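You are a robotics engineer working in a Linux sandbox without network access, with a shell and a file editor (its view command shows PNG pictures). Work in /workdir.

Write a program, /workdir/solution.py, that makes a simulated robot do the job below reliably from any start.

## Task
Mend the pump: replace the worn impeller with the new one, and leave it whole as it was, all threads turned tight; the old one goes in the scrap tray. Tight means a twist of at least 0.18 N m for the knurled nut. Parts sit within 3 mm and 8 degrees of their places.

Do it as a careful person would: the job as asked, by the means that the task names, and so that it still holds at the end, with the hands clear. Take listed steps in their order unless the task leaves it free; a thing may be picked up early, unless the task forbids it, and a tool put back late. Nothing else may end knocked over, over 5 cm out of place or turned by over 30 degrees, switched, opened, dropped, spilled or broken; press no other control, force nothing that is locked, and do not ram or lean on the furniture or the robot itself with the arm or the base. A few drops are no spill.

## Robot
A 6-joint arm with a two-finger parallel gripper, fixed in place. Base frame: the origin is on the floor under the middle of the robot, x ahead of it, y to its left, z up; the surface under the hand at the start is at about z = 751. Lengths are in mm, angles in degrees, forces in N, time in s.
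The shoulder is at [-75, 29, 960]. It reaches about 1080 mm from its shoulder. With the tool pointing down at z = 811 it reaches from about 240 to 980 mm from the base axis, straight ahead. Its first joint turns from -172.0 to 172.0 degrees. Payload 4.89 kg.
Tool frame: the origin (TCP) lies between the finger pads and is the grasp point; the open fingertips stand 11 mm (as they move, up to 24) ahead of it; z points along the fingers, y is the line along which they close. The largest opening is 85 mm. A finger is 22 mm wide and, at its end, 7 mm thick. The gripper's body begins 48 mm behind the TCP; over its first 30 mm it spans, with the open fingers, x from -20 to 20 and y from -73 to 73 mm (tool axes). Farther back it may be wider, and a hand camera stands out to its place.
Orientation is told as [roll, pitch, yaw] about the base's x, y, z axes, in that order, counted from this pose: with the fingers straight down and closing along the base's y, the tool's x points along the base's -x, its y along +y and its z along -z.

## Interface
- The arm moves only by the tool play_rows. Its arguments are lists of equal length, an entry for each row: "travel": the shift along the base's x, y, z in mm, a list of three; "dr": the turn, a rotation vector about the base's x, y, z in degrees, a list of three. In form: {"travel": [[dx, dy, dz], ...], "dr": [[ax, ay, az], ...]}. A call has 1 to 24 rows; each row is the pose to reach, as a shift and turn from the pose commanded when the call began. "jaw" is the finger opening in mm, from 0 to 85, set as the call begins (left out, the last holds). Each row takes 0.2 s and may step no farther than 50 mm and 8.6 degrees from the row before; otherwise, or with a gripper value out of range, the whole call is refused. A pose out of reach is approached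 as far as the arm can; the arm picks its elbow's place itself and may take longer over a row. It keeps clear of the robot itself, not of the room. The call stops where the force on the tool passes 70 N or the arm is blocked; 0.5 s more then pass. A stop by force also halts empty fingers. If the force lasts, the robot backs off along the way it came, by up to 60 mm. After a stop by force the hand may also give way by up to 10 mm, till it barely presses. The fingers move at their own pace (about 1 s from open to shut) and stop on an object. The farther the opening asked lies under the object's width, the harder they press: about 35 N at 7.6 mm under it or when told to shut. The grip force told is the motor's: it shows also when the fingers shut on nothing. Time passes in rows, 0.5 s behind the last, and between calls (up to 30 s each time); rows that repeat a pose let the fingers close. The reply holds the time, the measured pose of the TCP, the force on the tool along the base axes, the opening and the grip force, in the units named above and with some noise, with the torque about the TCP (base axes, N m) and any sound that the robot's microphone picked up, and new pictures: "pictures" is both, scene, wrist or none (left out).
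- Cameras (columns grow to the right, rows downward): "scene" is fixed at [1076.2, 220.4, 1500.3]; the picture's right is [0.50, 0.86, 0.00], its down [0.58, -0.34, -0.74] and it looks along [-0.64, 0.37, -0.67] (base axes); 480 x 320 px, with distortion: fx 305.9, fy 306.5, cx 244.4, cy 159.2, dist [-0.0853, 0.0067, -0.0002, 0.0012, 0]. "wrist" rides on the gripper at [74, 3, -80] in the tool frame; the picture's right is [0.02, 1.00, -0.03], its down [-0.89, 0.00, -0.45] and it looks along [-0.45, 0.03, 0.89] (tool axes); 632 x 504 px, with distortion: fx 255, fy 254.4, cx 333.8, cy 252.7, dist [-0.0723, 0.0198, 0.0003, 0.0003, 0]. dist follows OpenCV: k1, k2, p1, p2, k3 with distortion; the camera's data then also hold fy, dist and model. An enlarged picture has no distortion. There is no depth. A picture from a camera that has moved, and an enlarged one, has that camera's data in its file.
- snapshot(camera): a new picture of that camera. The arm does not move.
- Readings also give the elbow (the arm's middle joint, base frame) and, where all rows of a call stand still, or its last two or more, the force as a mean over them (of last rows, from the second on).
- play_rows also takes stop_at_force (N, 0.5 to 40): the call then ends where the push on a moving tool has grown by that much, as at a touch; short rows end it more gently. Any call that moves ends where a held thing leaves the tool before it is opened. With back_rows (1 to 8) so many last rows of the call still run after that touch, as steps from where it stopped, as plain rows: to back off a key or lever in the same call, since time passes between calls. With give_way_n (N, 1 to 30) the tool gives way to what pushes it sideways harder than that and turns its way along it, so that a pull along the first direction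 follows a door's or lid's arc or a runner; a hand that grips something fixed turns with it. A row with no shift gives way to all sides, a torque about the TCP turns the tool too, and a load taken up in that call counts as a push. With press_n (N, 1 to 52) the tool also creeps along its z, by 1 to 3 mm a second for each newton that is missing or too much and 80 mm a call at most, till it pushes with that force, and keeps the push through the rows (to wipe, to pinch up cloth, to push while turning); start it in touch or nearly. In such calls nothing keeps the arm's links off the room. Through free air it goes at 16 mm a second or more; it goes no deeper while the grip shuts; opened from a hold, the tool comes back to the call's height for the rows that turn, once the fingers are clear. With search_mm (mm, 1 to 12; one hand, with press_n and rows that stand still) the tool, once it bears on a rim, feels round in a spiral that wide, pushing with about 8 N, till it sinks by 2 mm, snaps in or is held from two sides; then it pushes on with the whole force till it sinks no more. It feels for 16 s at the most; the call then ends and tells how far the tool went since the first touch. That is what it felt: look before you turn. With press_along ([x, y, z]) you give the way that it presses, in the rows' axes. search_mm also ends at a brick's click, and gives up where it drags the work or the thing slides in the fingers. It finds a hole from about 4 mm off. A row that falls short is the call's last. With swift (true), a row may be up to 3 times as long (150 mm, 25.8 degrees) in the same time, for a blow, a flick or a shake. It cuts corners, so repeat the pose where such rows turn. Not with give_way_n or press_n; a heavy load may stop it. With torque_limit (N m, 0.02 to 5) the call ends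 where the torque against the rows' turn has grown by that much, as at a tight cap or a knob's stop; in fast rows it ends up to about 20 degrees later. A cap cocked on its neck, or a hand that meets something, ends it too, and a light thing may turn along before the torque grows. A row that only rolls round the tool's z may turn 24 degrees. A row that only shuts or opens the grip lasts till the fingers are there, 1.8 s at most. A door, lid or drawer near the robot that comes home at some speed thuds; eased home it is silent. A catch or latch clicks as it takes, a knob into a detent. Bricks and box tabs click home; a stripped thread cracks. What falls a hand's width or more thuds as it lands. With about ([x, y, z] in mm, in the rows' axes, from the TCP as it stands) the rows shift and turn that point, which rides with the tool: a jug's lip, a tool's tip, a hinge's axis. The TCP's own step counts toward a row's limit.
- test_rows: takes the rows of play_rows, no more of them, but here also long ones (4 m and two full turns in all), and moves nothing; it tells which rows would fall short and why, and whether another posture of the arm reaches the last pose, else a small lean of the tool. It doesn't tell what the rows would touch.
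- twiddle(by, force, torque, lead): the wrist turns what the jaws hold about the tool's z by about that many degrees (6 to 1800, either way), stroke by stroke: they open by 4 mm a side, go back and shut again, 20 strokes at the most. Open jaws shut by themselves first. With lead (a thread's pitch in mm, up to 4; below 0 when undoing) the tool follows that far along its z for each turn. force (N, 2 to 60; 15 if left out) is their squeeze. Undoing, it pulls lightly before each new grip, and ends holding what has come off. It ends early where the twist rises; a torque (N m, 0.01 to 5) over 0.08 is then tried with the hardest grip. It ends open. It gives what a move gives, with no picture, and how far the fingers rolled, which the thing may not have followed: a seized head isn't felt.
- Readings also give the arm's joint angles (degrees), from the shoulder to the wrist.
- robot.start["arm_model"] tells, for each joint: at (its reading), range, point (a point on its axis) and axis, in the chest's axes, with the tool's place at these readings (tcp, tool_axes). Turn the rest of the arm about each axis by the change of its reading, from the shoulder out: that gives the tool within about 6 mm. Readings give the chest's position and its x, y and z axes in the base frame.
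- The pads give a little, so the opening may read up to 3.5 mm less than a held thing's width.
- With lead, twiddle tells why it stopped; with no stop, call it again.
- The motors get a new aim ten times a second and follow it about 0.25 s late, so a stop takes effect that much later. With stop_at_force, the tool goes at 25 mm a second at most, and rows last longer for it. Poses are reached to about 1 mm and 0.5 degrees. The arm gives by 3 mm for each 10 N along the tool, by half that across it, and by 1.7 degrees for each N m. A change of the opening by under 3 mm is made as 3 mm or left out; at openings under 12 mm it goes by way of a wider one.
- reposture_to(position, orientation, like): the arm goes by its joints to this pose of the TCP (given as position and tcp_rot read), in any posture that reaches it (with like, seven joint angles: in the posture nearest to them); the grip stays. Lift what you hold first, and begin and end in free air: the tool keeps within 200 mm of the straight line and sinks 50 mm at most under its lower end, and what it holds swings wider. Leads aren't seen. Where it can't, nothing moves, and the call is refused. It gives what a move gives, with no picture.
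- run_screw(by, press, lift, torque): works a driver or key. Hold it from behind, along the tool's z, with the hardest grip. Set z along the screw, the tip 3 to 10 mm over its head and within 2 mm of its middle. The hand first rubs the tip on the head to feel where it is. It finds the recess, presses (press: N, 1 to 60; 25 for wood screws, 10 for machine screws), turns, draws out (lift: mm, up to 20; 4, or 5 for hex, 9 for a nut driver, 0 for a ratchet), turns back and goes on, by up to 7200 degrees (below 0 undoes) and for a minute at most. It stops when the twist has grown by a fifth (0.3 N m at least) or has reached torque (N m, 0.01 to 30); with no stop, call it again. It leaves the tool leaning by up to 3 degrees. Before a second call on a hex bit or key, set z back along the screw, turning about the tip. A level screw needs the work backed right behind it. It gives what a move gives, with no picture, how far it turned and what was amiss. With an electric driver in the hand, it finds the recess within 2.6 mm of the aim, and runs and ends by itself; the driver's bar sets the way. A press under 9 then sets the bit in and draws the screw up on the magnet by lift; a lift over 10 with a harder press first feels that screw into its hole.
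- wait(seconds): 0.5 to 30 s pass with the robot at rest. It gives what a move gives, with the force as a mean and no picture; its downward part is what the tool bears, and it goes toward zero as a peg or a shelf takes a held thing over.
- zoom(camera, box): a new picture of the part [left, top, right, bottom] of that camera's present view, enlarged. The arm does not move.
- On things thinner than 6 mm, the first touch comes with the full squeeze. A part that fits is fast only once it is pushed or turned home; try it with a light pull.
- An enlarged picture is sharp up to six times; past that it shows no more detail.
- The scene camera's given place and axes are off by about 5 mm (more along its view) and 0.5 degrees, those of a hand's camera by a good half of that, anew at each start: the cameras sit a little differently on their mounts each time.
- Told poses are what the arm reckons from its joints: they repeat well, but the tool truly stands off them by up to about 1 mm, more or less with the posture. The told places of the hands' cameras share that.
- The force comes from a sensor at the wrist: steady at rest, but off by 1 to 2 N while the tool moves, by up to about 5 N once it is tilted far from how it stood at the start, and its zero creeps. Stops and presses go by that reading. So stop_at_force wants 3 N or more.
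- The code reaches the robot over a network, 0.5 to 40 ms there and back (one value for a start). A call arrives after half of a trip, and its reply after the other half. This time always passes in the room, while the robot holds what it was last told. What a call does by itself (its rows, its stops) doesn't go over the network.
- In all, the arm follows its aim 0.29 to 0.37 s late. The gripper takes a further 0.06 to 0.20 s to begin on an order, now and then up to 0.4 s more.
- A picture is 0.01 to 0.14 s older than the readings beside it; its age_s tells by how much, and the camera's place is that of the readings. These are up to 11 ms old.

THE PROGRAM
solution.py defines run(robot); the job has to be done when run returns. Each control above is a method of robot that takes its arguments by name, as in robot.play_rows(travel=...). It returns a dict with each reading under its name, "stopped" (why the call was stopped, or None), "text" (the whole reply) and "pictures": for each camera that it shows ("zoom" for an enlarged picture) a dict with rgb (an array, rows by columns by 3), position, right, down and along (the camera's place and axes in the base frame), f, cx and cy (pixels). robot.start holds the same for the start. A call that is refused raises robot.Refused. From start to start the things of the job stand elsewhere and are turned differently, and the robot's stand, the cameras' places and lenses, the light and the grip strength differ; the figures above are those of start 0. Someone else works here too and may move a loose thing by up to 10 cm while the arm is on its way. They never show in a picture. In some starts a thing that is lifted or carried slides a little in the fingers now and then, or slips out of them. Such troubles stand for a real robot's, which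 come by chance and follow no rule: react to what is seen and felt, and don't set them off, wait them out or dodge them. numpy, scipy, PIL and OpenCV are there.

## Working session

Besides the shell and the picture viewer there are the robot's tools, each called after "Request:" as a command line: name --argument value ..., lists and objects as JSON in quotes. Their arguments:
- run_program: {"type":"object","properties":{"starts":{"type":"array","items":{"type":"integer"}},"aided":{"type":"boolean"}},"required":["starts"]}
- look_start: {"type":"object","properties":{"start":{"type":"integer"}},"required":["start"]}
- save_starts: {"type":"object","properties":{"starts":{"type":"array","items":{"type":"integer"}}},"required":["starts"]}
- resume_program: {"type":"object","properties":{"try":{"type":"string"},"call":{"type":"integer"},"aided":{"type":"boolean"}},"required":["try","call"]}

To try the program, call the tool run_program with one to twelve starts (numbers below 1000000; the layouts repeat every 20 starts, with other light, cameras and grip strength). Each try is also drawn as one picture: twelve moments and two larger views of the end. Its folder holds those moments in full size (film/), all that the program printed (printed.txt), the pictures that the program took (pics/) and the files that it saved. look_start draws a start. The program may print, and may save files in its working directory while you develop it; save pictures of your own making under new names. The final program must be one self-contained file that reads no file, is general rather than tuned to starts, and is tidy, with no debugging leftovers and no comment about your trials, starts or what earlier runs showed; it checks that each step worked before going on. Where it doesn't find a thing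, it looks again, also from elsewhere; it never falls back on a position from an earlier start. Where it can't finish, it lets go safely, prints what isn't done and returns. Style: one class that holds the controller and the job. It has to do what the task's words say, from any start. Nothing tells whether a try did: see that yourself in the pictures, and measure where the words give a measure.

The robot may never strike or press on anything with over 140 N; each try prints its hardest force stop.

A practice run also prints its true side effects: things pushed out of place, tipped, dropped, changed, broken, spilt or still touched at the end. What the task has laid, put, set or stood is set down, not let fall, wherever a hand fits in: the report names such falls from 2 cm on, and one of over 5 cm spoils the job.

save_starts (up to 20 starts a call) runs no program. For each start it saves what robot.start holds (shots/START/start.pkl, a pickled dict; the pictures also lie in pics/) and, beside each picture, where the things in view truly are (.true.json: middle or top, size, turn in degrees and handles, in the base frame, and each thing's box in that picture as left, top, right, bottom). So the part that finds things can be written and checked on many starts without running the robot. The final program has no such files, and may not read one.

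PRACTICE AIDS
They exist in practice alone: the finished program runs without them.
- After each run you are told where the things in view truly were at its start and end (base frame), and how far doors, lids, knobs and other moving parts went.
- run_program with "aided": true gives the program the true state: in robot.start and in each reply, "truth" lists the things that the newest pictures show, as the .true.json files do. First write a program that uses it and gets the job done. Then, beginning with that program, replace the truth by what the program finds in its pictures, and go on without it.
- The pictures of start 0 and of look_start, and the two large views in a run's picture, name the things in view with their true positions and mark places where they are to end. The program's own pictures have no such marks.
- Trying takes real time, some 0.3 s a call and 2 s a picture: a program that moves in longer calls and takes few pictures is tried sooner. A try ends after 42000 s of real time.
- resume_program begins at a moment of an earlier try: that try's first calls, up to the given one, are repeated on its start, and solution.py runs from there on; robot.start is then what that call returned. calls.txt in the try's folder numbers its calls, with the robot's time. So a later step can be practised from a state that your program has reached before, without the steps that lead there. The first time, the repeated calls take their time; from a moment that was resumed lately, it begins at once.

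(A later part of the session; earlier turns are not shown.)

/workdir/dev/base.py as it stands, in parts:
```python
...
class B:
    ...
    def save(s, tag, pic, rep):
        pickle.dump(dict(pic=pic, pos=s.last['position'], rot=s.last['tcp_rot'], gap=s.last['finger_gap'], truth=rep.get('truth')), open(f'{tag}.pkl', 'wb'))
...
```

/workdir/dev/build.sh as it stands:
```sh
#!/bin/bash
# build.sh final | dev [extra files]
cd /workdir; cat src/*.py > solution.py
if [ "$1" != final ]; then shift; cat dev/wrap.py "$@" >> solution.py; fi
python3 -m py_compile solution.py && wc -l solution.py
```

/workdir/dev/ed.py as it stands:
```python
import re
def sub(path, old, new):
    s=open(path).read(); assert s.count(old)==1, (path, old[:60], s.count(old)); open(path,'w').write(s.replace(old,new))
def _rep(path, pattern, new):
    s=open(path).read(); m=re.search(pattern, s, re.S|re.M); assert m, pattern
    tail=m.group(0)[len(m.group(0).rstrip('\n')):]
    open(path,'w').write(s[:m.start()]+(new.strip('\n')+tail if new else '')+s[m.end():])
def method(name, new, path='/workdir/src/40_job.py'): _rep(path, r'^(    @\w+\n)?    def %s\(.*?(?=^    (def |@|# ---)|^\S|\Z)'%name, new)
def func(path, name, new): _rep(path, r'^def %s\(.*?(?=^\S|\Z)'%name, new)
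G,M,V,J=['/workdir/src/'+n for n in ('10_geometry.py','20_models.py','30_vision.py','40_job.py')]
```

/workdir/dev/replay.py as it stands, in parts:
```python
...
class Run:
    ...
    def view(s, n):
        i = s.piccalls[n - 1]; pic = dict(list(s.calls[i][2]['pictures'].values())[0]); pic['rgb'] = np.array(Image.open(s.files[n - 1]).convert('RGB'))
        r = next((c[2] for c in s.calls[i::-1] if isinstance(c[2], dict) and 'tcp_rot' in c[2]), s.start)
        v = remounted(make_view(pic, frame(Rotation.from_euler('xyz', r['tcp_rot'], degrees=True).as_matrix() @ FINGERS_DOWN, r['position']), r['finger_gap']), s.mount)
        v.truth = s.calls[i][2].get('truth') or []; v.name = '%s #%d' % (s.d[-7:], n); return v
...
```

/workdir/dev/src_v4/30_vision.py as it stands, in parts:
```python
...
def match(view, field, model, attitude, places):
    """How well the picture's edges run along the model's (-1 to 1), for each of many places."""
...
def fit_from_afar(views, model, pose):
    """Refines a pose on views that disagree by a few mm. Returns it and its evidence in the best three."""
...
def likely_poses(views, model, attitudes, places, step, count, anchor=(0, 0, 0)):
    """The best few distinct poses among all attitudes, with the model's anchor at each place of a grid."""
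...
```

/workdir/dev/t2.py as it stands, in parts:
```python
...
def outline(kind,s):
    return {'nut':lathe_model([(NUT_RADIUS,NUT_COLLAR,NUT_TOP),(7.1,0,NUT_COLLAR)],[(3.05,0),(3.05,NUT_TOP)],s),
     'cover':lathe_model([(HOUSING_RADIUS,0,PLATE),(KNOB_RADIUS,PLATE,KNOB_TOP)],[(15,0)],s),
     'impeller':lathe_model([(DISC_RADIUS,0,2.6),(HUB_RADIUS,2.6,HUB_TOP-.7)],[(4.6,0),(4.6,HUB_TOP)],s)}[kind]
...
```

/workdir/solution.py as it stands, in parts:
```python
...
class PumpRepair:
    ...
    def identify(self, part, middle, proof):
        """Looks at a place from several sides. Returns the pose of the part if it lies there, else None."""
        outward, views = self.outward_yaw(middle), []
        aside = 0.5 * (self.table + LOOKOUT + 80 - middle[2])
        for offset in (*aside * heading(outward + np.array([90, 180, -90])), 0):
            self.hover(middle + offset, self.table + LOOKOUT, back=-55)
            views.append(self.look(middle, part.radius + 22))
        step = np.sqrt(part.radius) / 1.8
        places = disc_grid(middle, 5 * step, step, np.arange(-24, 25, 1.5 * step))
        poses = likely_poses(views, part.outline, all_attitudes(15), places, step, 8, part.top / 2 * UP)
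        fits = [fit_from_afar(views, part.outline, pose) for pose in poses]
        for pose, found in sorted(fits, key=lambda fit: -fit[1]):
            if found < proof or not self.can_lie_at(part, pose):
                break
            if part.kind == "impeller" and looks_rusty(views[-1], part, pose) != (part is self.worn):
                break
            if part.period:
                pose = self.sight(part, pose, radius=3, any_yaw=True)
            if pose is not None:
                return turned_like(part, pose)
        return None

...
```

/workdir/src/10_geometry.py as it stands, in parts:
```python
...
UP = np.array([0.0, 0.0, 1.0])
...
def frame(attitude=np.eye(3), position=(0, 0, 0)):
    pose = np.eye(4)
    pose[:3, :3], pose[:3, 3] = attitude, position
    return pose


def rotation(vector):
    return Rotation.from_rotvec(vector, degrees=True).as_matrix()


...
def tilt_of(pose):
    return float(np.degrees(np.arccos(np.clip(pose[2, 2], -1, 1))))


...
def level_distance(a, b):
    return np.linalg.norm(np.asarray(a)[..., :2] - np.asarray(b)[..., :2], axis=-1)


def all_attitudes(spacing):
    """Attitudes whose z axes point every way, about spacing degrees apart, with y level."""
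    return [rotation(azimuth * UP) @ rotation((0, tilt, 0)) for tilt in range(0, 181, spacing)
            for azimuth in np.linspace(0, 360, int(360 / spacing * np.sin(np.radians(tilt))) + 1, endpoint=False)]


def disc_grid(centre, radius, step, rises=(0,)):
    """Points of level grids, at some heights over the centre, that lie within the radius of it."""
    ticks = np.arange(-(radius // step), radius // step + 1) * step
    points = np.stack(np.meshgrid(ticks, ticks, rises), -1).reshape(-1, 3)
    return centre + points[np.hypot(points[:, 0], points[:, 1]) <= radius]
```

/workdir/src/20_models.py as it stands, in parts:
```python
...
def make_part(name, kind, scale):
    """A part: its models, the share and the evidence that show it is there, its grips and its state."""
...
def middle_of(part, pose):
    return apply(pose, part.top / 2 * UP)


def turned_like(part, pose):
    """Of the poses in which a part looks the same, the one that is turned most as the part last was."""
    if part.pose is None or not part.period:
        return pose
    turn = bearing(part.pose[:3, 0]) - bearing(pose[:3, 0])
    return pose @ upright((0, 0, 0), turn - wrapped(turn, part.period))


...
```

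View /workdir/runs/024_start81/film.png

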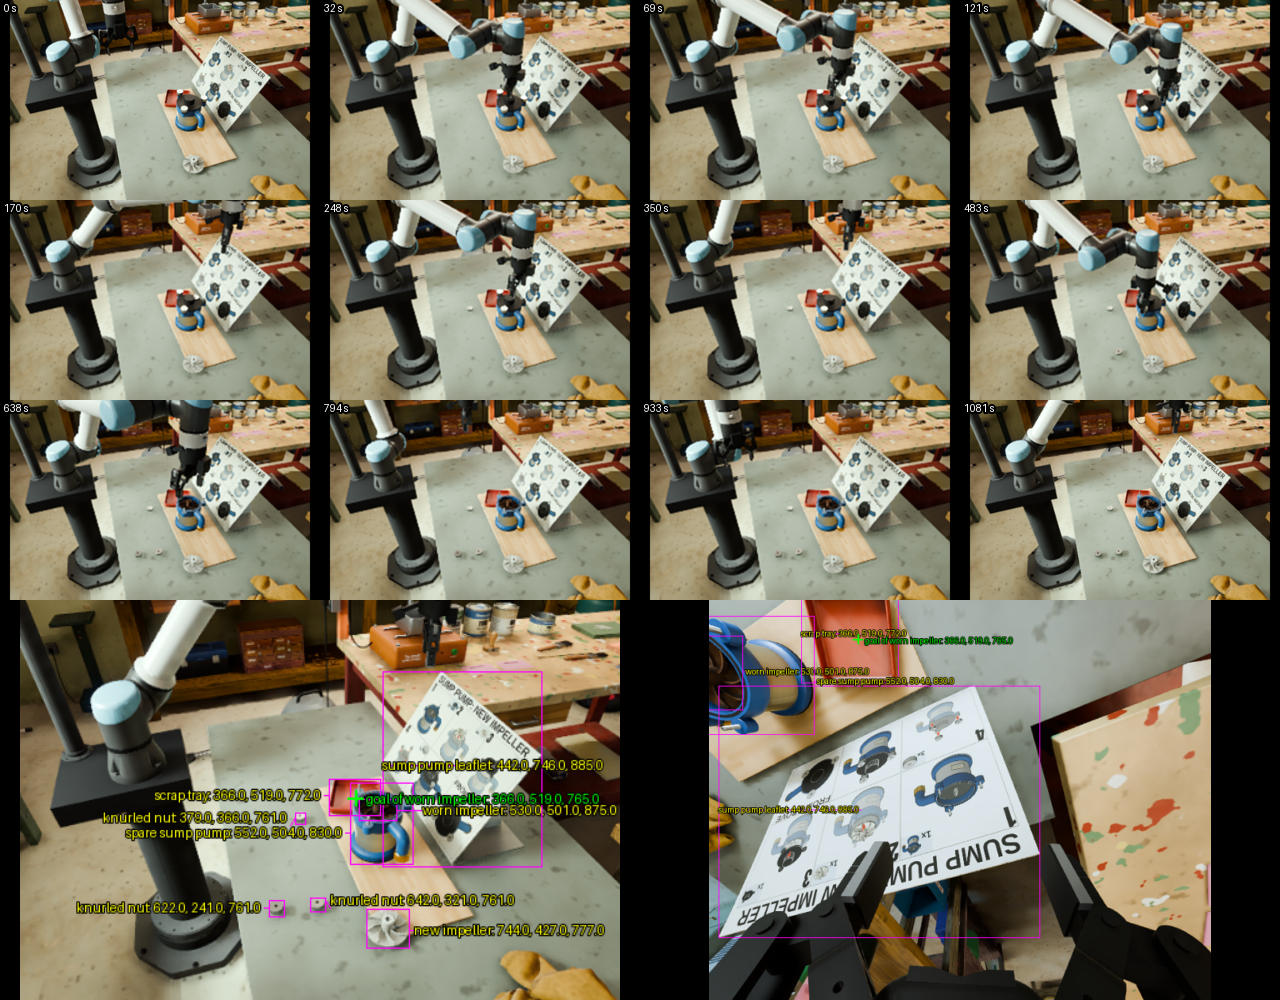

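```bash
cd /workdir && n=$(grep -n "INJECT ('second nut'" runs/024_start79/log.txt | cut -d: -f1); sed -n "$((n-3)),\$p" runs/024_start79/log.txt | grep -E "^< (identify|choose|sight )|INJECT|afar|c756|heard" | head -40 | tail -18 | sed -E 's/ +/ /g' | cut -c1-170; grep -A2 "c756 " runs/024_start79/log.txt | cut -c1-150; python3 - <<'EOF'
from PIL import Image
import glob
fs=[f for f in sorted(glob.glob('/workdir/runs/024_start79/pics/7[45]?_zoom.png'))][-5:]
print(fs)
W=Image.new('RGB',(1200,640))
for i,f in enumerate(fs): W.paste(Image.open(f).resize((400,320)),(400*(i%3),320*(i//3)))
W.save('/tmp/v.png')
EOF
```

```text
 afar [607.03 439.1 759.4 ] yaw 66.8 tilt 82.5 9
 afar [606.84 442. 767.53] yaw 103.3 tilt 87.5 12
 afar [621.52 452.92 768.66] yaw -177.3 tilt 80.8 10
 afar [621.55 452.89 768.09] yaw -137.4 tilt 82.6 10
 afar [624.15 449.4 757.41] yaw 122.9 tilt 26.8 9
 afar [621.44 442.58 770.69] yaw -57.0 tilt 146.2 3
< identify second nut None 
 afar [801.95 342.66 794.08] yaw -89.5 tilt 89.7 2
 afar [805.16 339.36 790.62] yaw -97.6 tilt 89.6 2
 afar [783.11 343.26 788.63] yaw -67.4 tilt 83.9 8
 afar [781.13 334.82 805.94] yaw -70.8 tilt 83.5 6
 afar [802.13 342.39 792.68] yaw -87.0 tilt 90.0 2
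 afar [802.79 334.86 793.12] yaw -131.4 tilt 88.7 -2
 afar [803.91 339.96 791.91] yaw -120.5 tilt 88.1 4
 afar [808.37 337.56 786.64] yaw 38.8 tilt 94.4 -1
< identify second nut None 
 afar [606.81 439.21 777.55] yaw 91.9 tilt 87.7 12
 afar [608.39 440.2 771.51] yaw -172.7 tilt 100.8 9
  c756 zoom pic 158 [267, 221, 372, 305]
    fit pic 158 n 100 [674.39 -39.55 763.04] yaw -45.5 tilt 91.3 share 0.66 0.0s
< sight second nut [677.18 -39.92 761.98] yaw -45.5 tilt 91.3 ERR [ 5.64 -1.22  0.78] yaw 0.0 tilt 90
['/workdir/runs/024_start79/pics/745_zoom.png', '/workdir/runs/024_start79/pics/748_zoom.png', '/workdir/runs/024_start79/pics/751_zoom.png', '/workdir/runs/024_start79/pics/754_zoom.png', '/workdir/runs/024_start79/pics/757_zoom.png']
```

View /tmp/v.png

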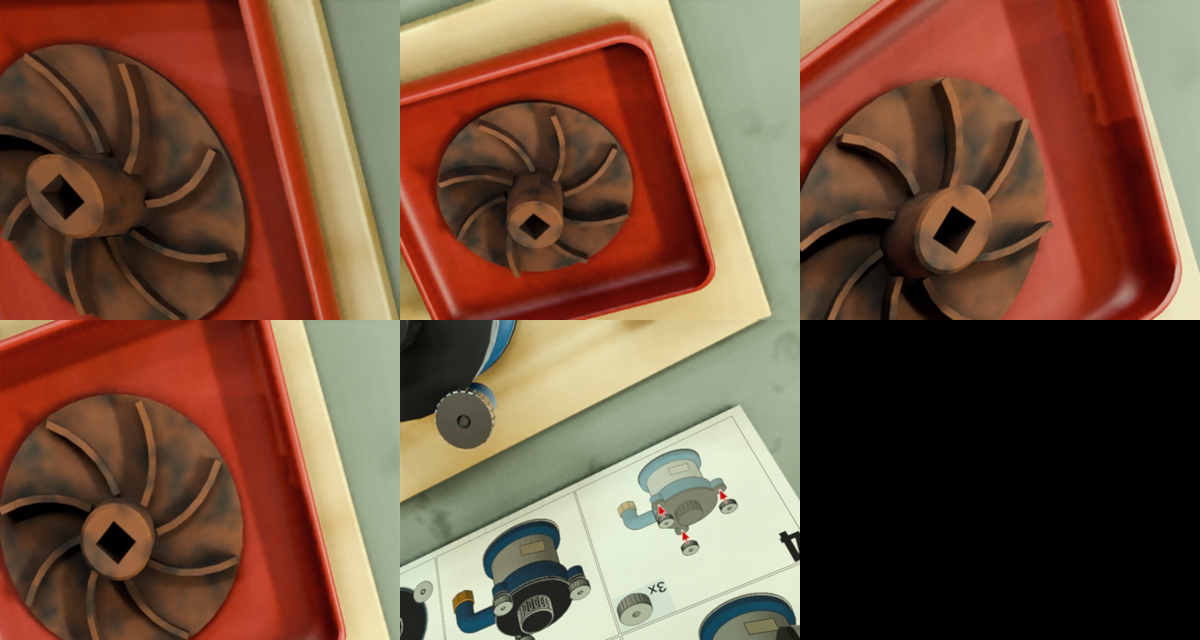

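```bash
cd /workdir && n=$(grep -n "c756 zoom" runs/024_start79/log.txt | cut -d: -f1); sed -n "$((n-26)),$((n-4))p" runs/024_start79/log.txt | sed -E 's/ +/ /g' | cut -c1-170; grep "c760 t" runs/024_start79/log.txt | cut -c150-400; python3 - <<'EOF'
from PIL import Image
import glob,os
fs=sorted([f for f in glob.glob('/workdir/runs/024_start79/pics/*.png') if not os.path.basename(f).startswith('000')],key=lambda f:int(os.path.basename(f).split('_')[0]))
print(len(fs)); fs=fs[153:159]
print([os.path.basename(f) for f in fs])
W=Image.new('RGB',(1200,640))
for i,f in enumerate(fs): W.paste(Image.open(f).resize((400,320)),(400*(i%3),320*(i//3)))
W.save('/tmp/v.png')
EOF
```

```text
 c744 zoom pic 155 [274, 222, 380, 306]
 c745 t 1114.2 9 [ 125.7 -257.1 -0.1] [ -0.3 -0.2 -19.3] -> [657.0, -252.8, 1079.5] [-0.1, -0.1, -34.8] j 0.0 F [0.1, 0.1, -0.7] Tz -0.02 gap 84.9 0.0 
 c746 t 1115.0 1 [0. 0. 0.] [0. 0. 0.] -> [656.9, -252.6, 1079.5] [-0.1, -0.1, -34.8] j 0.0 F [0.4, 0.3, -0.7] Tz -0.02 gap 84.9 0.0 
 c747 zoom pic 156 [419, 0, 532, 90]
 c748 t 1117.1 7 [ 61.5 203.9 -0.4] [ 0.1 0. 18.8] -> [719.0, -47.8, 1078.3] [0.1, -0.1, -16.0] j 0.1 F [0.7, 0.3, -0.5] Tz -0.03 gap 84.9 0.2 
 c749 t 1117.9 1 [0. 0. 0.] [0. 0. 0.] -> [719.1, -48.6, 1078.4] [0.2, -0.1, -16.0] j 0.0 F [0.5, 0.2, -0.6] Tz -0.02 gap 84.9 0.0 
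 c750 zoom pic 157 [261, 82, 367, 166]
 afar [666.16 -42.17 744.02] yaw 88.1 tilt 26.2 17
 afar [665.1 -40.75 747.59] yaw 100.3 tilt 14.4 17
 afar [677.74 -40.29 763.6 ] yaw -21.5 tilt 95.2 55
 afar [669.41 -34.45 739.12] yaw -102.8 tilt 13.1 18
 afar [677.56 -40.16 763.19] yaw -28.8 tilt 94.4 53
 afar [667.74 -41.11 740.1 ] yaw 103.9 tilt 20.5 17
 afar [669.76 -29.32 744.63] yaw -107.7 tilt 40.5 20
 afar [669.13 -34.23 764.56] yaw 77.2 tilt 163.3 29
< identify second nut [677.74 -40.29 763.6 ] yaw -21.5 tilt 95.2 ERR [ 6.26 -1.49 1.82] yaw -0.0 tilt 90
> pick_up second nut
> grasp second nut
> choose_grip second nut
< choose_grip (165, 56, 0, 0)
 c751 t 1121.9 1 [0. 0. 0.] [0. 0. 0.] {'jaw': 43.619747404562794} -> [719.1, -48.6, 1078.4] [0.2, -0.1, -16.0] j 0.0 F [0.6, 0.0, -0.7] Tz -0.03 gap 44.0 0.1 
 c752 t 1123.7 6 [ -85.1 7.3 -121.6] [ 4. -41. 0.2] -> [633.1, -41.1, 957.2] [18.1, -37.9, -22.3] j -3.6 F [1.5, -0.7, -0.7] Tz 0.04 gap 44.0 0.1 
 c753 t 1128.7 22 [ 0.6 -0.2 -96.6] [-0.1 0. 0.2] {'stop_at_force': 5} -> [634.0, -41.6, 860.7] [18.1, -37.8, -22.2] j -3.7 F [1.7, -0.6, 0.0] Tz 0.03 gap 44.0 0.2 
03 gap 0.0 12.4 heard: thud | stopped in row 7: the held thing left the tool; the commanded pose is now the measured one
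540
['800_zoom.png', '803_zoom.png', '807_zoom.png', '810_zoom.png', '816_zoom.png', '826_zoom.png']
```

View /tmp/v.png

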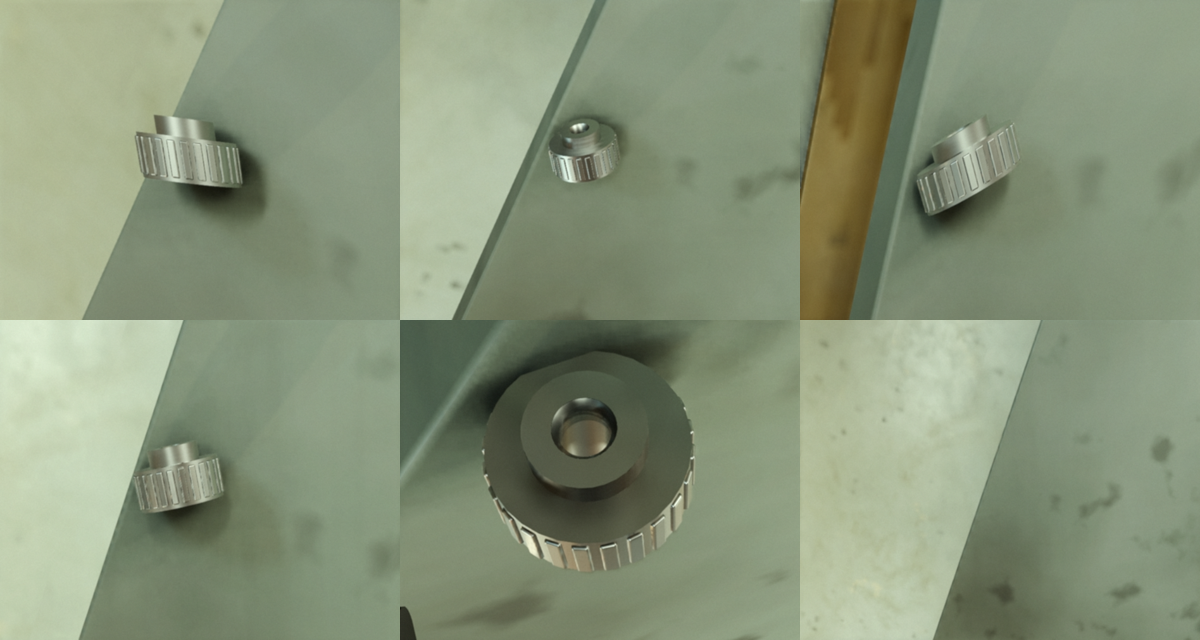

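```bash
cd /workdir && cat dev/lib.py | head -40; grep -l "fit_from_afar" dev/t*.py; cat dev/t13.py | head -40; nproc
```

```text
import glob, pickle, sys, time
from PIL import Image
for _f in sorted(glob.glob('/workdir/src/*.py')): exec(compile(open(_f).read(), _f, 'exec'))
np.set_printoptions(precision=2, suppress=True, linewidth=200)
def load(path):
    d = pickle.load(open(path, 'rb'))
    tool = frame(Rotation.from_euler('xyz', d['rot'], degrees=True).as_matrix() @ FINGERS_DOWN, d['pos'])
    v = make_view(d['pic'], tool, d['gap']); v.truth = d.get('truth'); v.name = path
    return v
def tru(v, name): return [t for t in v.truth if t['name'] == name]
def draw(view, items, gain=1.0):
    im = np.clip(255*(view.rgb/255)**(1/gain), 0, 255).astype(np.uint8).copy()
    for model, pose in items:
        vis = visible(view, model, pose)
        for p, ok in zip(project(view, apply(pose, model.points)), vis):
            if np.abs(p).max() < 5000 and ok: cv2.circle(im, tuple(np.round(p*8).astype(int)), 9, (0,255,0), -1, cv2.LINE_AA, 3)
    cv2.putText(im, getattr(view,'name','')[-34:], (3,14), 0, 0.5, (255,255,0), 1)
    return im
def sheet(ims, cols=3, w=632, out='/workdir/pics/m.png'):
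    ims = [cv2.resize(i, (w, int(i.shape[0]*w/i.shape[1])), interpolation=cv2.INTER_AREA) for i in ims]; h = max(i.shape[0] for i in ims)
    M = np.zeros((h*((len(ims)+cols-1)//cols), w*cols, 3), np.uint8)
    for k, i in enumerate(ims): M[k//cols*h:k//cols*h+i.shape[0], k%cols*w:k%cols*w+w] = i
    Image.fromarray(M).save(out)
def corr(view, c):
    m = np.linalg.inv(view.tool) @ view.camera
    return SimpleNamespace(**{**vars(view), 'camera': view.tool @ nudged(m, c)})
def ortho(view, pose, z, half, ppm):
    g = (np.arange(int(2*half*ppm))+0.5)/ppm-half; X, Y = np.meshgrid(g, -g)
    uv = project(view, apply(pose, np.stack([X, Y, np.full(X.shape, z)], -1)))
    return sample(view.rgb, uv[...,0], uv[...,1]).astype(np.uint8)
def cal0(s):
    C = pickle.load(open('/workdir/dev/cal.pkl','rb')); c = C[s][:6].copy(); c[2] = C[s][8]; return c
SC = {0:1.002,3:1.130,7:1.134,8:1.091,9:1.079,11:.981,12:1.023,17:1.004}
dev/t10.py
dev/t4.py
dev/t9.py
exec(open('/workdir/dev/replay.py').read())
from multiprocessing import Pool
cv2.setNumThreads(1)
def one(d):
    try: R=Run(d)
    except StopIteration: return []
    T=next((t for c in R.calls if isinstance(c[2],dict) for t in c[2].get('truth') or [] if t['name']=='scrap tray'),None)
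    if T is None: return []
    on=False; pics=[]; out=[]
    for l in R.L:
        if l.startswith('> find_tray'): on=True
        if l.startswith(('< find_tray','! find_tray')): on=False
        m=re.match(r'  c\d+ \w+ pic (\d+)',l)
        if m and on: pics.append(int(m[1]))
    for n in pics[:6]:
        v=R.view(n); c=np.append(T['centre'][:2],R.table+31); t0=time.process_time(); tr=red_tray(v,c+(31,-47,0))
        out.append((v.name,round(shown(v,level_map(c,55,5)).mean(),2),None if tr is None else (round(level_distance(tr.middle,c)),tr.width-T['size'][0]),time.process_time()-t0))
    return out
with Pool(2) as P: res=sum(P.map(one,sorted(glob.glob('/workdir/runs/01[28]_start*')+glob.glob('/workdir/runs/021_start*'))),[])
print(len(res),np.mean([r[3] for r in res])); print('none',[r[:2] for r in res if r[2] is None])
ok=[r for r in res if r[2]]; print(np.bincount([r[2][0] for r in ok])); print(sorted([r[:3] for r in ok],key=lambda r:-r[2][0])[:10]); print(np.percentile([r[2][1] for r in ok],[0,10,50,90,100]))
2
```

```bash
cd /workdir && cat dev/replay.py; cat dev/t10.py
```

```text
exec(open('/workdir/dev/lib.py').read())
import re, os
class Run:
    def __init__(s, d):
        s.d = d; r = pickle.load(open(d + '/rec.pkl', 'rb')); s.calls, s.start = r['calls'], r['start']; s.L = open(d + '/log.txt').read().split('\n')
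        l = next(l for l in s.L if l.startswith('< survey')); v = lambda t: np.array(t.split(), float)
        m = re.search(r'mount \[(.*?)\] scale ([\d.]+) pump \[(.*?)\] yaw (\S+) .*table (\S+)', l)
        s.mount, s.scale, s.pump, s.table = v(m[1]), float(m[2]), upright(v(m[3]), float(m[4])), float(m[5])
        s.files = sorted([f for f in glob.glob(d + '/pics/*.png') if not f.split('/')[-1].startswith('000_')], key=lambda f: int(f.split('/')[-1].split('_')[0]))
        s.piccalls = [i for i, c in enumerate(s.calls) if isinstance(c[2], dict) and c[2]['pictures']]
    def view(s, n):
        i = s.piccalls[n - 1]; pic = dict(list(s.calls[i][2]['pictures'].values())[0]); pic['rgb'] = np.array(Image.open(s.files[n - 1]).convert('RGB'))
        r = next((c[2] for c in s.calls[i::-1] if isinstance(c[2], dict) and 'tcp_rot' in c[2]), s.start)
        v = remounted(make_view(pic, frame(Rotation.from_euler('xyz', r['tcp_rot'], degrees=True).as_matrix() @ FINGERS_DOWN, r['position']), r['finger_gap']), s.mount)
        v.truth = s.calls[i][2].get('truth') or []; v.name = '%s #%d' % (s.d[-7:], n); return v
    def events(s, word):
        n = 0
        for l in s.L:
            m = re.match(r'  c\d+ \w+ pic (\d+)', l)
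            if m: n = int(m[1])
            if l.startswith('< ' + word): yield n, l
exec(open('/workdir/dev/replay.py').read()); exec(open('/workdir/dev/fake.py').read())
S={(o['run'][-2:],o['pics'][0]):o for o in pickle.load(open('/workdir/dev/set017.pkl','rb'))}; ims=[]
for key in (('41',31),('41',38),('43',19),('48',24),('56',61),('47',27),('52',29),('43',85)):
    o=S[key]; R=Run(o['run']); views=[R.view(n) for n in o['pics']]; j=fake(o['run'][-11:],R.pump[:3,3],bearing(R.pump[:3,0]),R.scale); part=j.nuts[0]
    poses=likely_poses(views,part.outline,all_attitudes(15),disc_grid(np.array(o['t']['centre']),3,1,(-2,0,2)),1,5,part.top/2*UP)
    part.pose=max((fit_from_afar(views,part.outline,p) for p in poses),key=lambda f:f[1])[0]; part.on_pump=False; part.astray=True
    n=[n for n,l in R.events('find_tray')][0]; j.tray=red_tray(R.view(n),np.append(R.pump[:2,3],R.table+31))
    if key[0] not in ('43','48'): j.parts=[p for p in j.parts if p is part or p.kind!='nut']
    t=time.time()
    src=open('/workdir/src/40_job.py').read()
    try: g=j.choose_grip(part)
    except RuntimeError as e: print(key,e); g=(0,180,0,0)
    tool=grip_on(part,part.pose,*g); ob=j.obstacles(part); ob=ob[ob[:,4]>heights_of(part,part.pose)[0]+3]
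    print(key,g,'tilt',round(180-tilt_of(tool)),'awk',round(j.awkwardness(tool,part.width+16,ob)),'reach',round(j.spare_reach(tool)),'room',round(j.spare_room(tool)),'%.1fs'%(time.time()-t))
    v=views[3]; im=draw(v,[],1.2); H=hand_points(part.width+16)
    for p in project(v,apply(tool,H[(H[:,2]>fingertip(part.width+16)-1)])): cv2.circle(im,tuple(np.round(p).astype(int)),3,(0,255,0),-1)
    ims.append(im)
sheet(ims,4,400)
```

```bash
cd /workdir && cat > /tmp/e.py <<'EOF'
import sys; sys.path.insert(0,'/workdir/dev')
from ed import *
sub(M,'''def turned_like(part, pose):''','''def end_for_end(part, pose):
    """The pose in which a part is turned over while its widest section stays in place."""
    bottom, top = part.outline.solids[0, 3:]
    return pose @ frame(rotation((180, 0, 0)), (bottom + top) * UP)


def turned_like(part, pose):''')
EOF
python3 /tmp/e.py; cat > dev/t14.py <<'EOF'
exec(open('/workdir/dev/replay.py').read())
from multiprocessing import Pool
cv2.setNumThreads(1)
def one(d):
    try: R=Run(d)
    except StopIteration: return []
    out=[]; pics=None
    for l in R.L:
        if l.startswith('> identify'): pics=[]
        m=re.match(r'  c\d+ \w+ pic (\d+)',l)
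        if m and pics is not None: pics.append(int(m[1]))
        m=re.match(r'< identify (.*?) \[(.*?)\] yaw (\S+) tilt (\S+) ERR \[(.*?)\]',l)
        if m and len(pics)>=4 and 'nut' in m[1] and len(out)<8:
            views=[R.view(n) for n in pics[:4]]; part=make_part(m[1],'nut',R.scale); p=np.array(m[2].split(),float)
            T=[t for t in views[-1].truth if 'nut' in t['name']]
            if not T: continue
            t=min(T,key=lambda t:np.linalg.norm(p-t['centre'])); c=np.array(t['centre'])
            if np.linalg.norm(p-c)>25: continue
            step=np.sqrt(part.radius)/1.8
            places=disc_grid(c+(1.3,-2.1,4),5*step,step,np.arange(-24,25,1.5*step))
            poses=likely_poses(views,part.outline,all_attitudes(15),places,step,8,part.top/2*UP)
            a=max((fit_from_afar(views,part.outline,q) for q in poses),key=lambda f:f[1])
            b=fit_from_afar(views,part.outline,end_for_end(part,a[0]))
            e=lambda f:'%.0f err %.1f tilt %.0f'%(f[1],level_distance(middle_of(part,f[0]),c),tilt_of(f[0]))
            out.append('%s true tilt %s logged err %.1f | best %s | flipped %s %s'%(views[0].name,t['tilt'],np.hypot(*np.array(m[5].split(),float)[:2]),e(a),e(b),'<<<' if b[1]>a[1] else ''))
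    return out
with Pool(2) as P:
    for r in sum(P.map(one,sorted(glob.glob('/workdir/runs/018_start*')+glob.glob('/workdir/runs/02[14]_start*'))),[]): print(r)
EOF
timeout 550 python3 dev/t14.py
```

```text
start41 #24 true tilt 180 logged err 0.9 | best 57 err 0.9 tilt 180 | flipped 32 err 0.8 tilt 0 
start41 #31 true tilt 90 logged err 0.9 | best 63 err 1.1 tilt 91 | flipped 49 err 4.3 tilt 90 
start41 #103 true tilt 90 logged err 0.6 | best 69 err 0.8 tilt 90 | flipped 46 err 5.4 tilt 90 
start41 #450 true tilt 90 logged err 0.3 | best 67 err 0.4 tilt 90 | flipped 38 err 5.7 tilt 91 
start43 #19 true tilt 0 logged err 0.9 | best 49 err 0.9 tilt 0 | flipped 31 err 0.9 tilt 180 
start43 #36 true tilt 0 logged err 0.3 | best 45 err 0.3 tilt 0 | flipped 30 err 0.3 tilt 180 
start43 #49 true tilt 90 logged err 0.5 | best 63 err 0.5 tilt 90 | flipped 48 err 5.5 tilt 91 
start43 #126 true tilt 90 logged err 1.2 | best 57 err 1.2 tilt 90 | flipped 38 err 5.6 tilt 89 
start43 #132 true tilt 90 logged err 0.5 | best 61 err 0.3 tilt 91 | flipped 47 err 5.0 tilt 89 
start43 #138 true tilt 0 logged err 0.8 | best 44 err 0.8 tilt 1 | flipped 28 err 0.7 tilt 179 
start43 #156 true tilt 90 logged err 0.6 | best 62 err 0.6 tilt 91 | flipped 46 err 5.8 tilt 89 
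start49 #60 true tilt 0 logged err 1.2 | best 50 err 1.2 tilt 1 | flipped 37 err 1.2 tilt 179 
start49 #132 true tilt 0 logged err 0.9 | best 49 err 0.8 tilt 0 | flipped 28 err 0.9 tilt 176 
start49 #194 true tilt 90 logged err 1.3 | best 55 err 1.3 tilt 93 | flipped 54 err 4.0 tilt 88 
start52 #28 true tilt 180 logged err 0.7 | best 67 err 0.7 tilt 180 | flipped 34 err 0.6 tilt 1 
start52 #35 true tilt 90 logged err 0.4 | best 71 err 0.3 tilt 89 | flipped 55 err 5.0 tilt 91 
start52 #42 true tilt 0 logged err 0.2 | best 56 err 0.2 tilt 0 | flipped 38 err 0.2 tilt 180 
start52 #56 true tilt 90 logged err 0.6 | best 65 err 0.3 tilt 90 | flipped 47 err 5.9 tilt 90 
start55 #30 true tilt 90 logged err 1.0 | best 75 err 0.8 tilt 90 | flipped 43 err 4.8 tilt 90 
start56 #18 true tilt 0 logged err 1.0 | best 51 err 0.9 tilt 1 | flipped 34 err 0.9 tilt 179 
start56 #33 true tilt 90 logged err 0.4 | best 63 err 0.5 tilt 90 | flipped 40 err 5.7 tilt 90 
start56 #48 true tilt 90 logged err 0.7 | best 59 err 0.4 tilt 91 | flipped 46 err 4.7 tilt 89 
start56 #55 true tilt 90 logged err 1.1 | best 62 err 1.1 tilt 90 | flipped 50 err 5.5 tilt 90 
start56 #62 true tilt 90 logged err 0.3 | best 58 err 5.0 tilt 90 | flipped 52 err 4.8 tilt 90 
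start56 #134 true tilt 0 logged err 0.4 | best 53 err 0.4 tilt 0 | flipped 36 err 0.4 tilt 180 
start57 #40 true tilt 90 logged err 0.6 | best 61 err 0.4 tilt 90 | flipped 42 err 4.3 tilt 90 
start57 #116 true tilt 90 logged err 0.5 | best 70 err 0.5 tilt 90 | flipped 47 err 4.3 tilt 90 
start57 #123 true tilt 0 logged err 1.0 | best 47 err 1.0 tilt 1 | flipped 29 err 1.0 tilt 179 
start57 #138 true tilt 0 logged err 0.5 | best 51 err 0.6 tilt 0 | flipped 35 err 1.7 tilt 179 
start77 #36 true tilt 0 logged err 3.2 | best 50 err 1.3 tilt 1 | flipped 33 err 1.3 tilt 179 
start77 #107 true tilt 90 logged err 1.0 | best 88 err 1.0 tilt 90 | flipped 57 err 5.3 tilt 89 
start77 #113 true tilt 90 logged err 0.9 | best 88 err 0.8 tilt 90 | flipped 60 err 4.6 tilt 90 
start78 #19 true tilt 0 logged err 0.6 | best 50 err 0.6 tilt 0 | flipped 37 err 0.6 tilt 180 
start78 #43 true tilt 90 logged err 1.0 | best 58 err 1.0 tilt 90 | flipped 43 err 5.0 tilt 90 
start79 #19 true tilt 180 logged err 1.3 | best 67 err 1.3 tilt 179 | flipped 34 err 1.4 tilt 2 
start79 #26 true tilt 0 logged err 1.3 | best 57 err 1.3 tilt 0 | flipped 39 err 1.3 tilt 180 
start79 #154 true tilt 90 logged err 6.4 | best 53 err 6.2 tilt 94 | flipped 69 err 0.4 tilt 90 <<<
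start81 #19 true tilt 180 logged err 0.5 | best 72 err 0.5 tilt 180 | flipped 32 err 0.6 tilt 2 
start81 #26 true tilt 0 logged err 0.3 | best 53 err 0.3 tilt 0 | flipped 36 err 0.2 tilt 180 
start81 #33 true tilt 0 logged err 0.1 | best 55 err 0.1 tilt 0 | flipped 40 err 0.1 tilt 179 
start81 #45 true tilt 90 logged err 1.3 | best 67 err 1.3 tilt 90 | flipped 46 err 5.4 tilt 90 
start83 #19 true tilt 180 logged err 0.5 | best 75 err 0.4 tilt 180 | flipped 39 err 0.5 tilt 0 
start83 #26 true tilt 0 logged err 0.5 | best 53 err 0.5 tilt 0 | flipped 35 err 0.5 tilt 180 
start83 #33 true tilt 0 logged err 0.9 | best 56 err 0.8 tilt 1 | flipped 37 err 0.8 tilt 179 
start83 #150 true tilt 90 logged err 0.8 | best 79 err 0.7 tilt 90 | flipped 54 err 5.7 tilt 90 
start83 #157 true tilt 0 logged err 0.6 | best 57 err 0.7 tilt 0 | flipped 37 err 0.7 tilt 179 
start85 #19 true tilt 180 logged err 0.7 | best 69 err 0.7 tilt 179 | flipped 36 err 0.6 tilt 0 
start85 #26 true tilt 90 logged err 0.5 | best 75 err 0.5 tilt 90 | flipped 52 err 5.3 tilt 90 
start85 #122 true tilt 0 logged err 1.1 | best 54 err 1.1 tilt 0 | flipped 36 err 1.0 tilt 180 
start88 #42 true tilt 90 logged err 0.4 | best 68 err 0.4 tilt 91 | flipped 56 err 4.7 tilt 90 
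start88 #98 true tilt 0 logged err 0.6 | best 49 err 0.6 tilt 0 | flipped 29 err 0.6 tilt 180 
start88 #120 true tilt 0 logged err 0.6 | best 47 err 0.7 tilt 0 | flipped 29 err 0.6 tilt 179 
start90 #19 true tilt 0 logged err 0.6 | best 52 err 0.7 tilt 1 | flipped 33 err 0.6 tilt 179 
start90 #46 true tilt 90 logged err 1.0 | best 49 err 6.2 tilt 91 | flipped 73 err 0.9 tilt 90 <<<
```

```bash
cd /workdir && cat > /tmp/e.py <<'EOF'
import sys; sys.path.insert(0,'/workdir/dev')
from ed import *
sub(J,'''        fits = [fit_from_afar(views, part.outline, pose) for pose in poses]
''','''        fits = [fit_from_afar(views, part.outline, pose) for pose in poses]
        if fits:
            likeliest, _ = max(fits, key=lambda fit: fit[1])
            fits.append(fit_from_afar(views, part.outline, end_for_end(part, likeliest)))
''')
EOF
python3 /tmp/e.py && dev/build.sh final && awk 'length>120 {print FILENAME": "FNR": "length}' solution.py; python3 dev/unused.py; grep -n -i -E "open\(|pickle|truth|debug|todo|trial|start [0-9]|import " solution.py; tail -32 solution.py; md5sum solution.py; cp -r src dev/src_v5
```

```text
1730 solution.py
unused def __init__
no doc __init__ 10
8:from itertools import product
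9:from types import SimpleNamespace
11:import cv2
12:import numpy as np
13:from scipy.optimize import least_squares
14:from scipy.spatial.transform import Rotation
            except (RuntimeError, ValueError, cv2.error, self.robot.Refused) as trouble:
                print(f"{words}: {trouble}")
                self.back_off()
            except LookupError as trouble:
                print(f"{words}: {trouble}")
                break
        return False

    def back_off(self):
        """Gets the hand clear, letting go first of anything that is fast on the pump."""
        try:
            if self.held and self.held.on_pump:
                self.release()
            elif not self.held and self.reading["gripper_force"] > 5:
                self.set_jaw(self.reading["finger_gap"] + 14)
            self.rise(max(self.clear_height() - self.tool[2, 3], 0))
        except (RuntimeError, self.robot.Refused) as trouble:
            print(f"backing off: {trouble}")

    def run(self):
        """Does the steps as far as it can, lets go, and prints what is left."""
        steps = self.plan()
        while steps and self.attempt(*steps[0]):
            steps.pop(0)
        if self.held:
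            self.attempt("let go", lambda: self.held and self.park())
        self.back_off()
        print("Not done: " + "; ".join(words for words, _ in steps) if steps else "The pump is mended.")


def run(robot):
    PumpRepair(robot).run()
bc6a149b8f21457404a529932ffc38a7  solution.py
```

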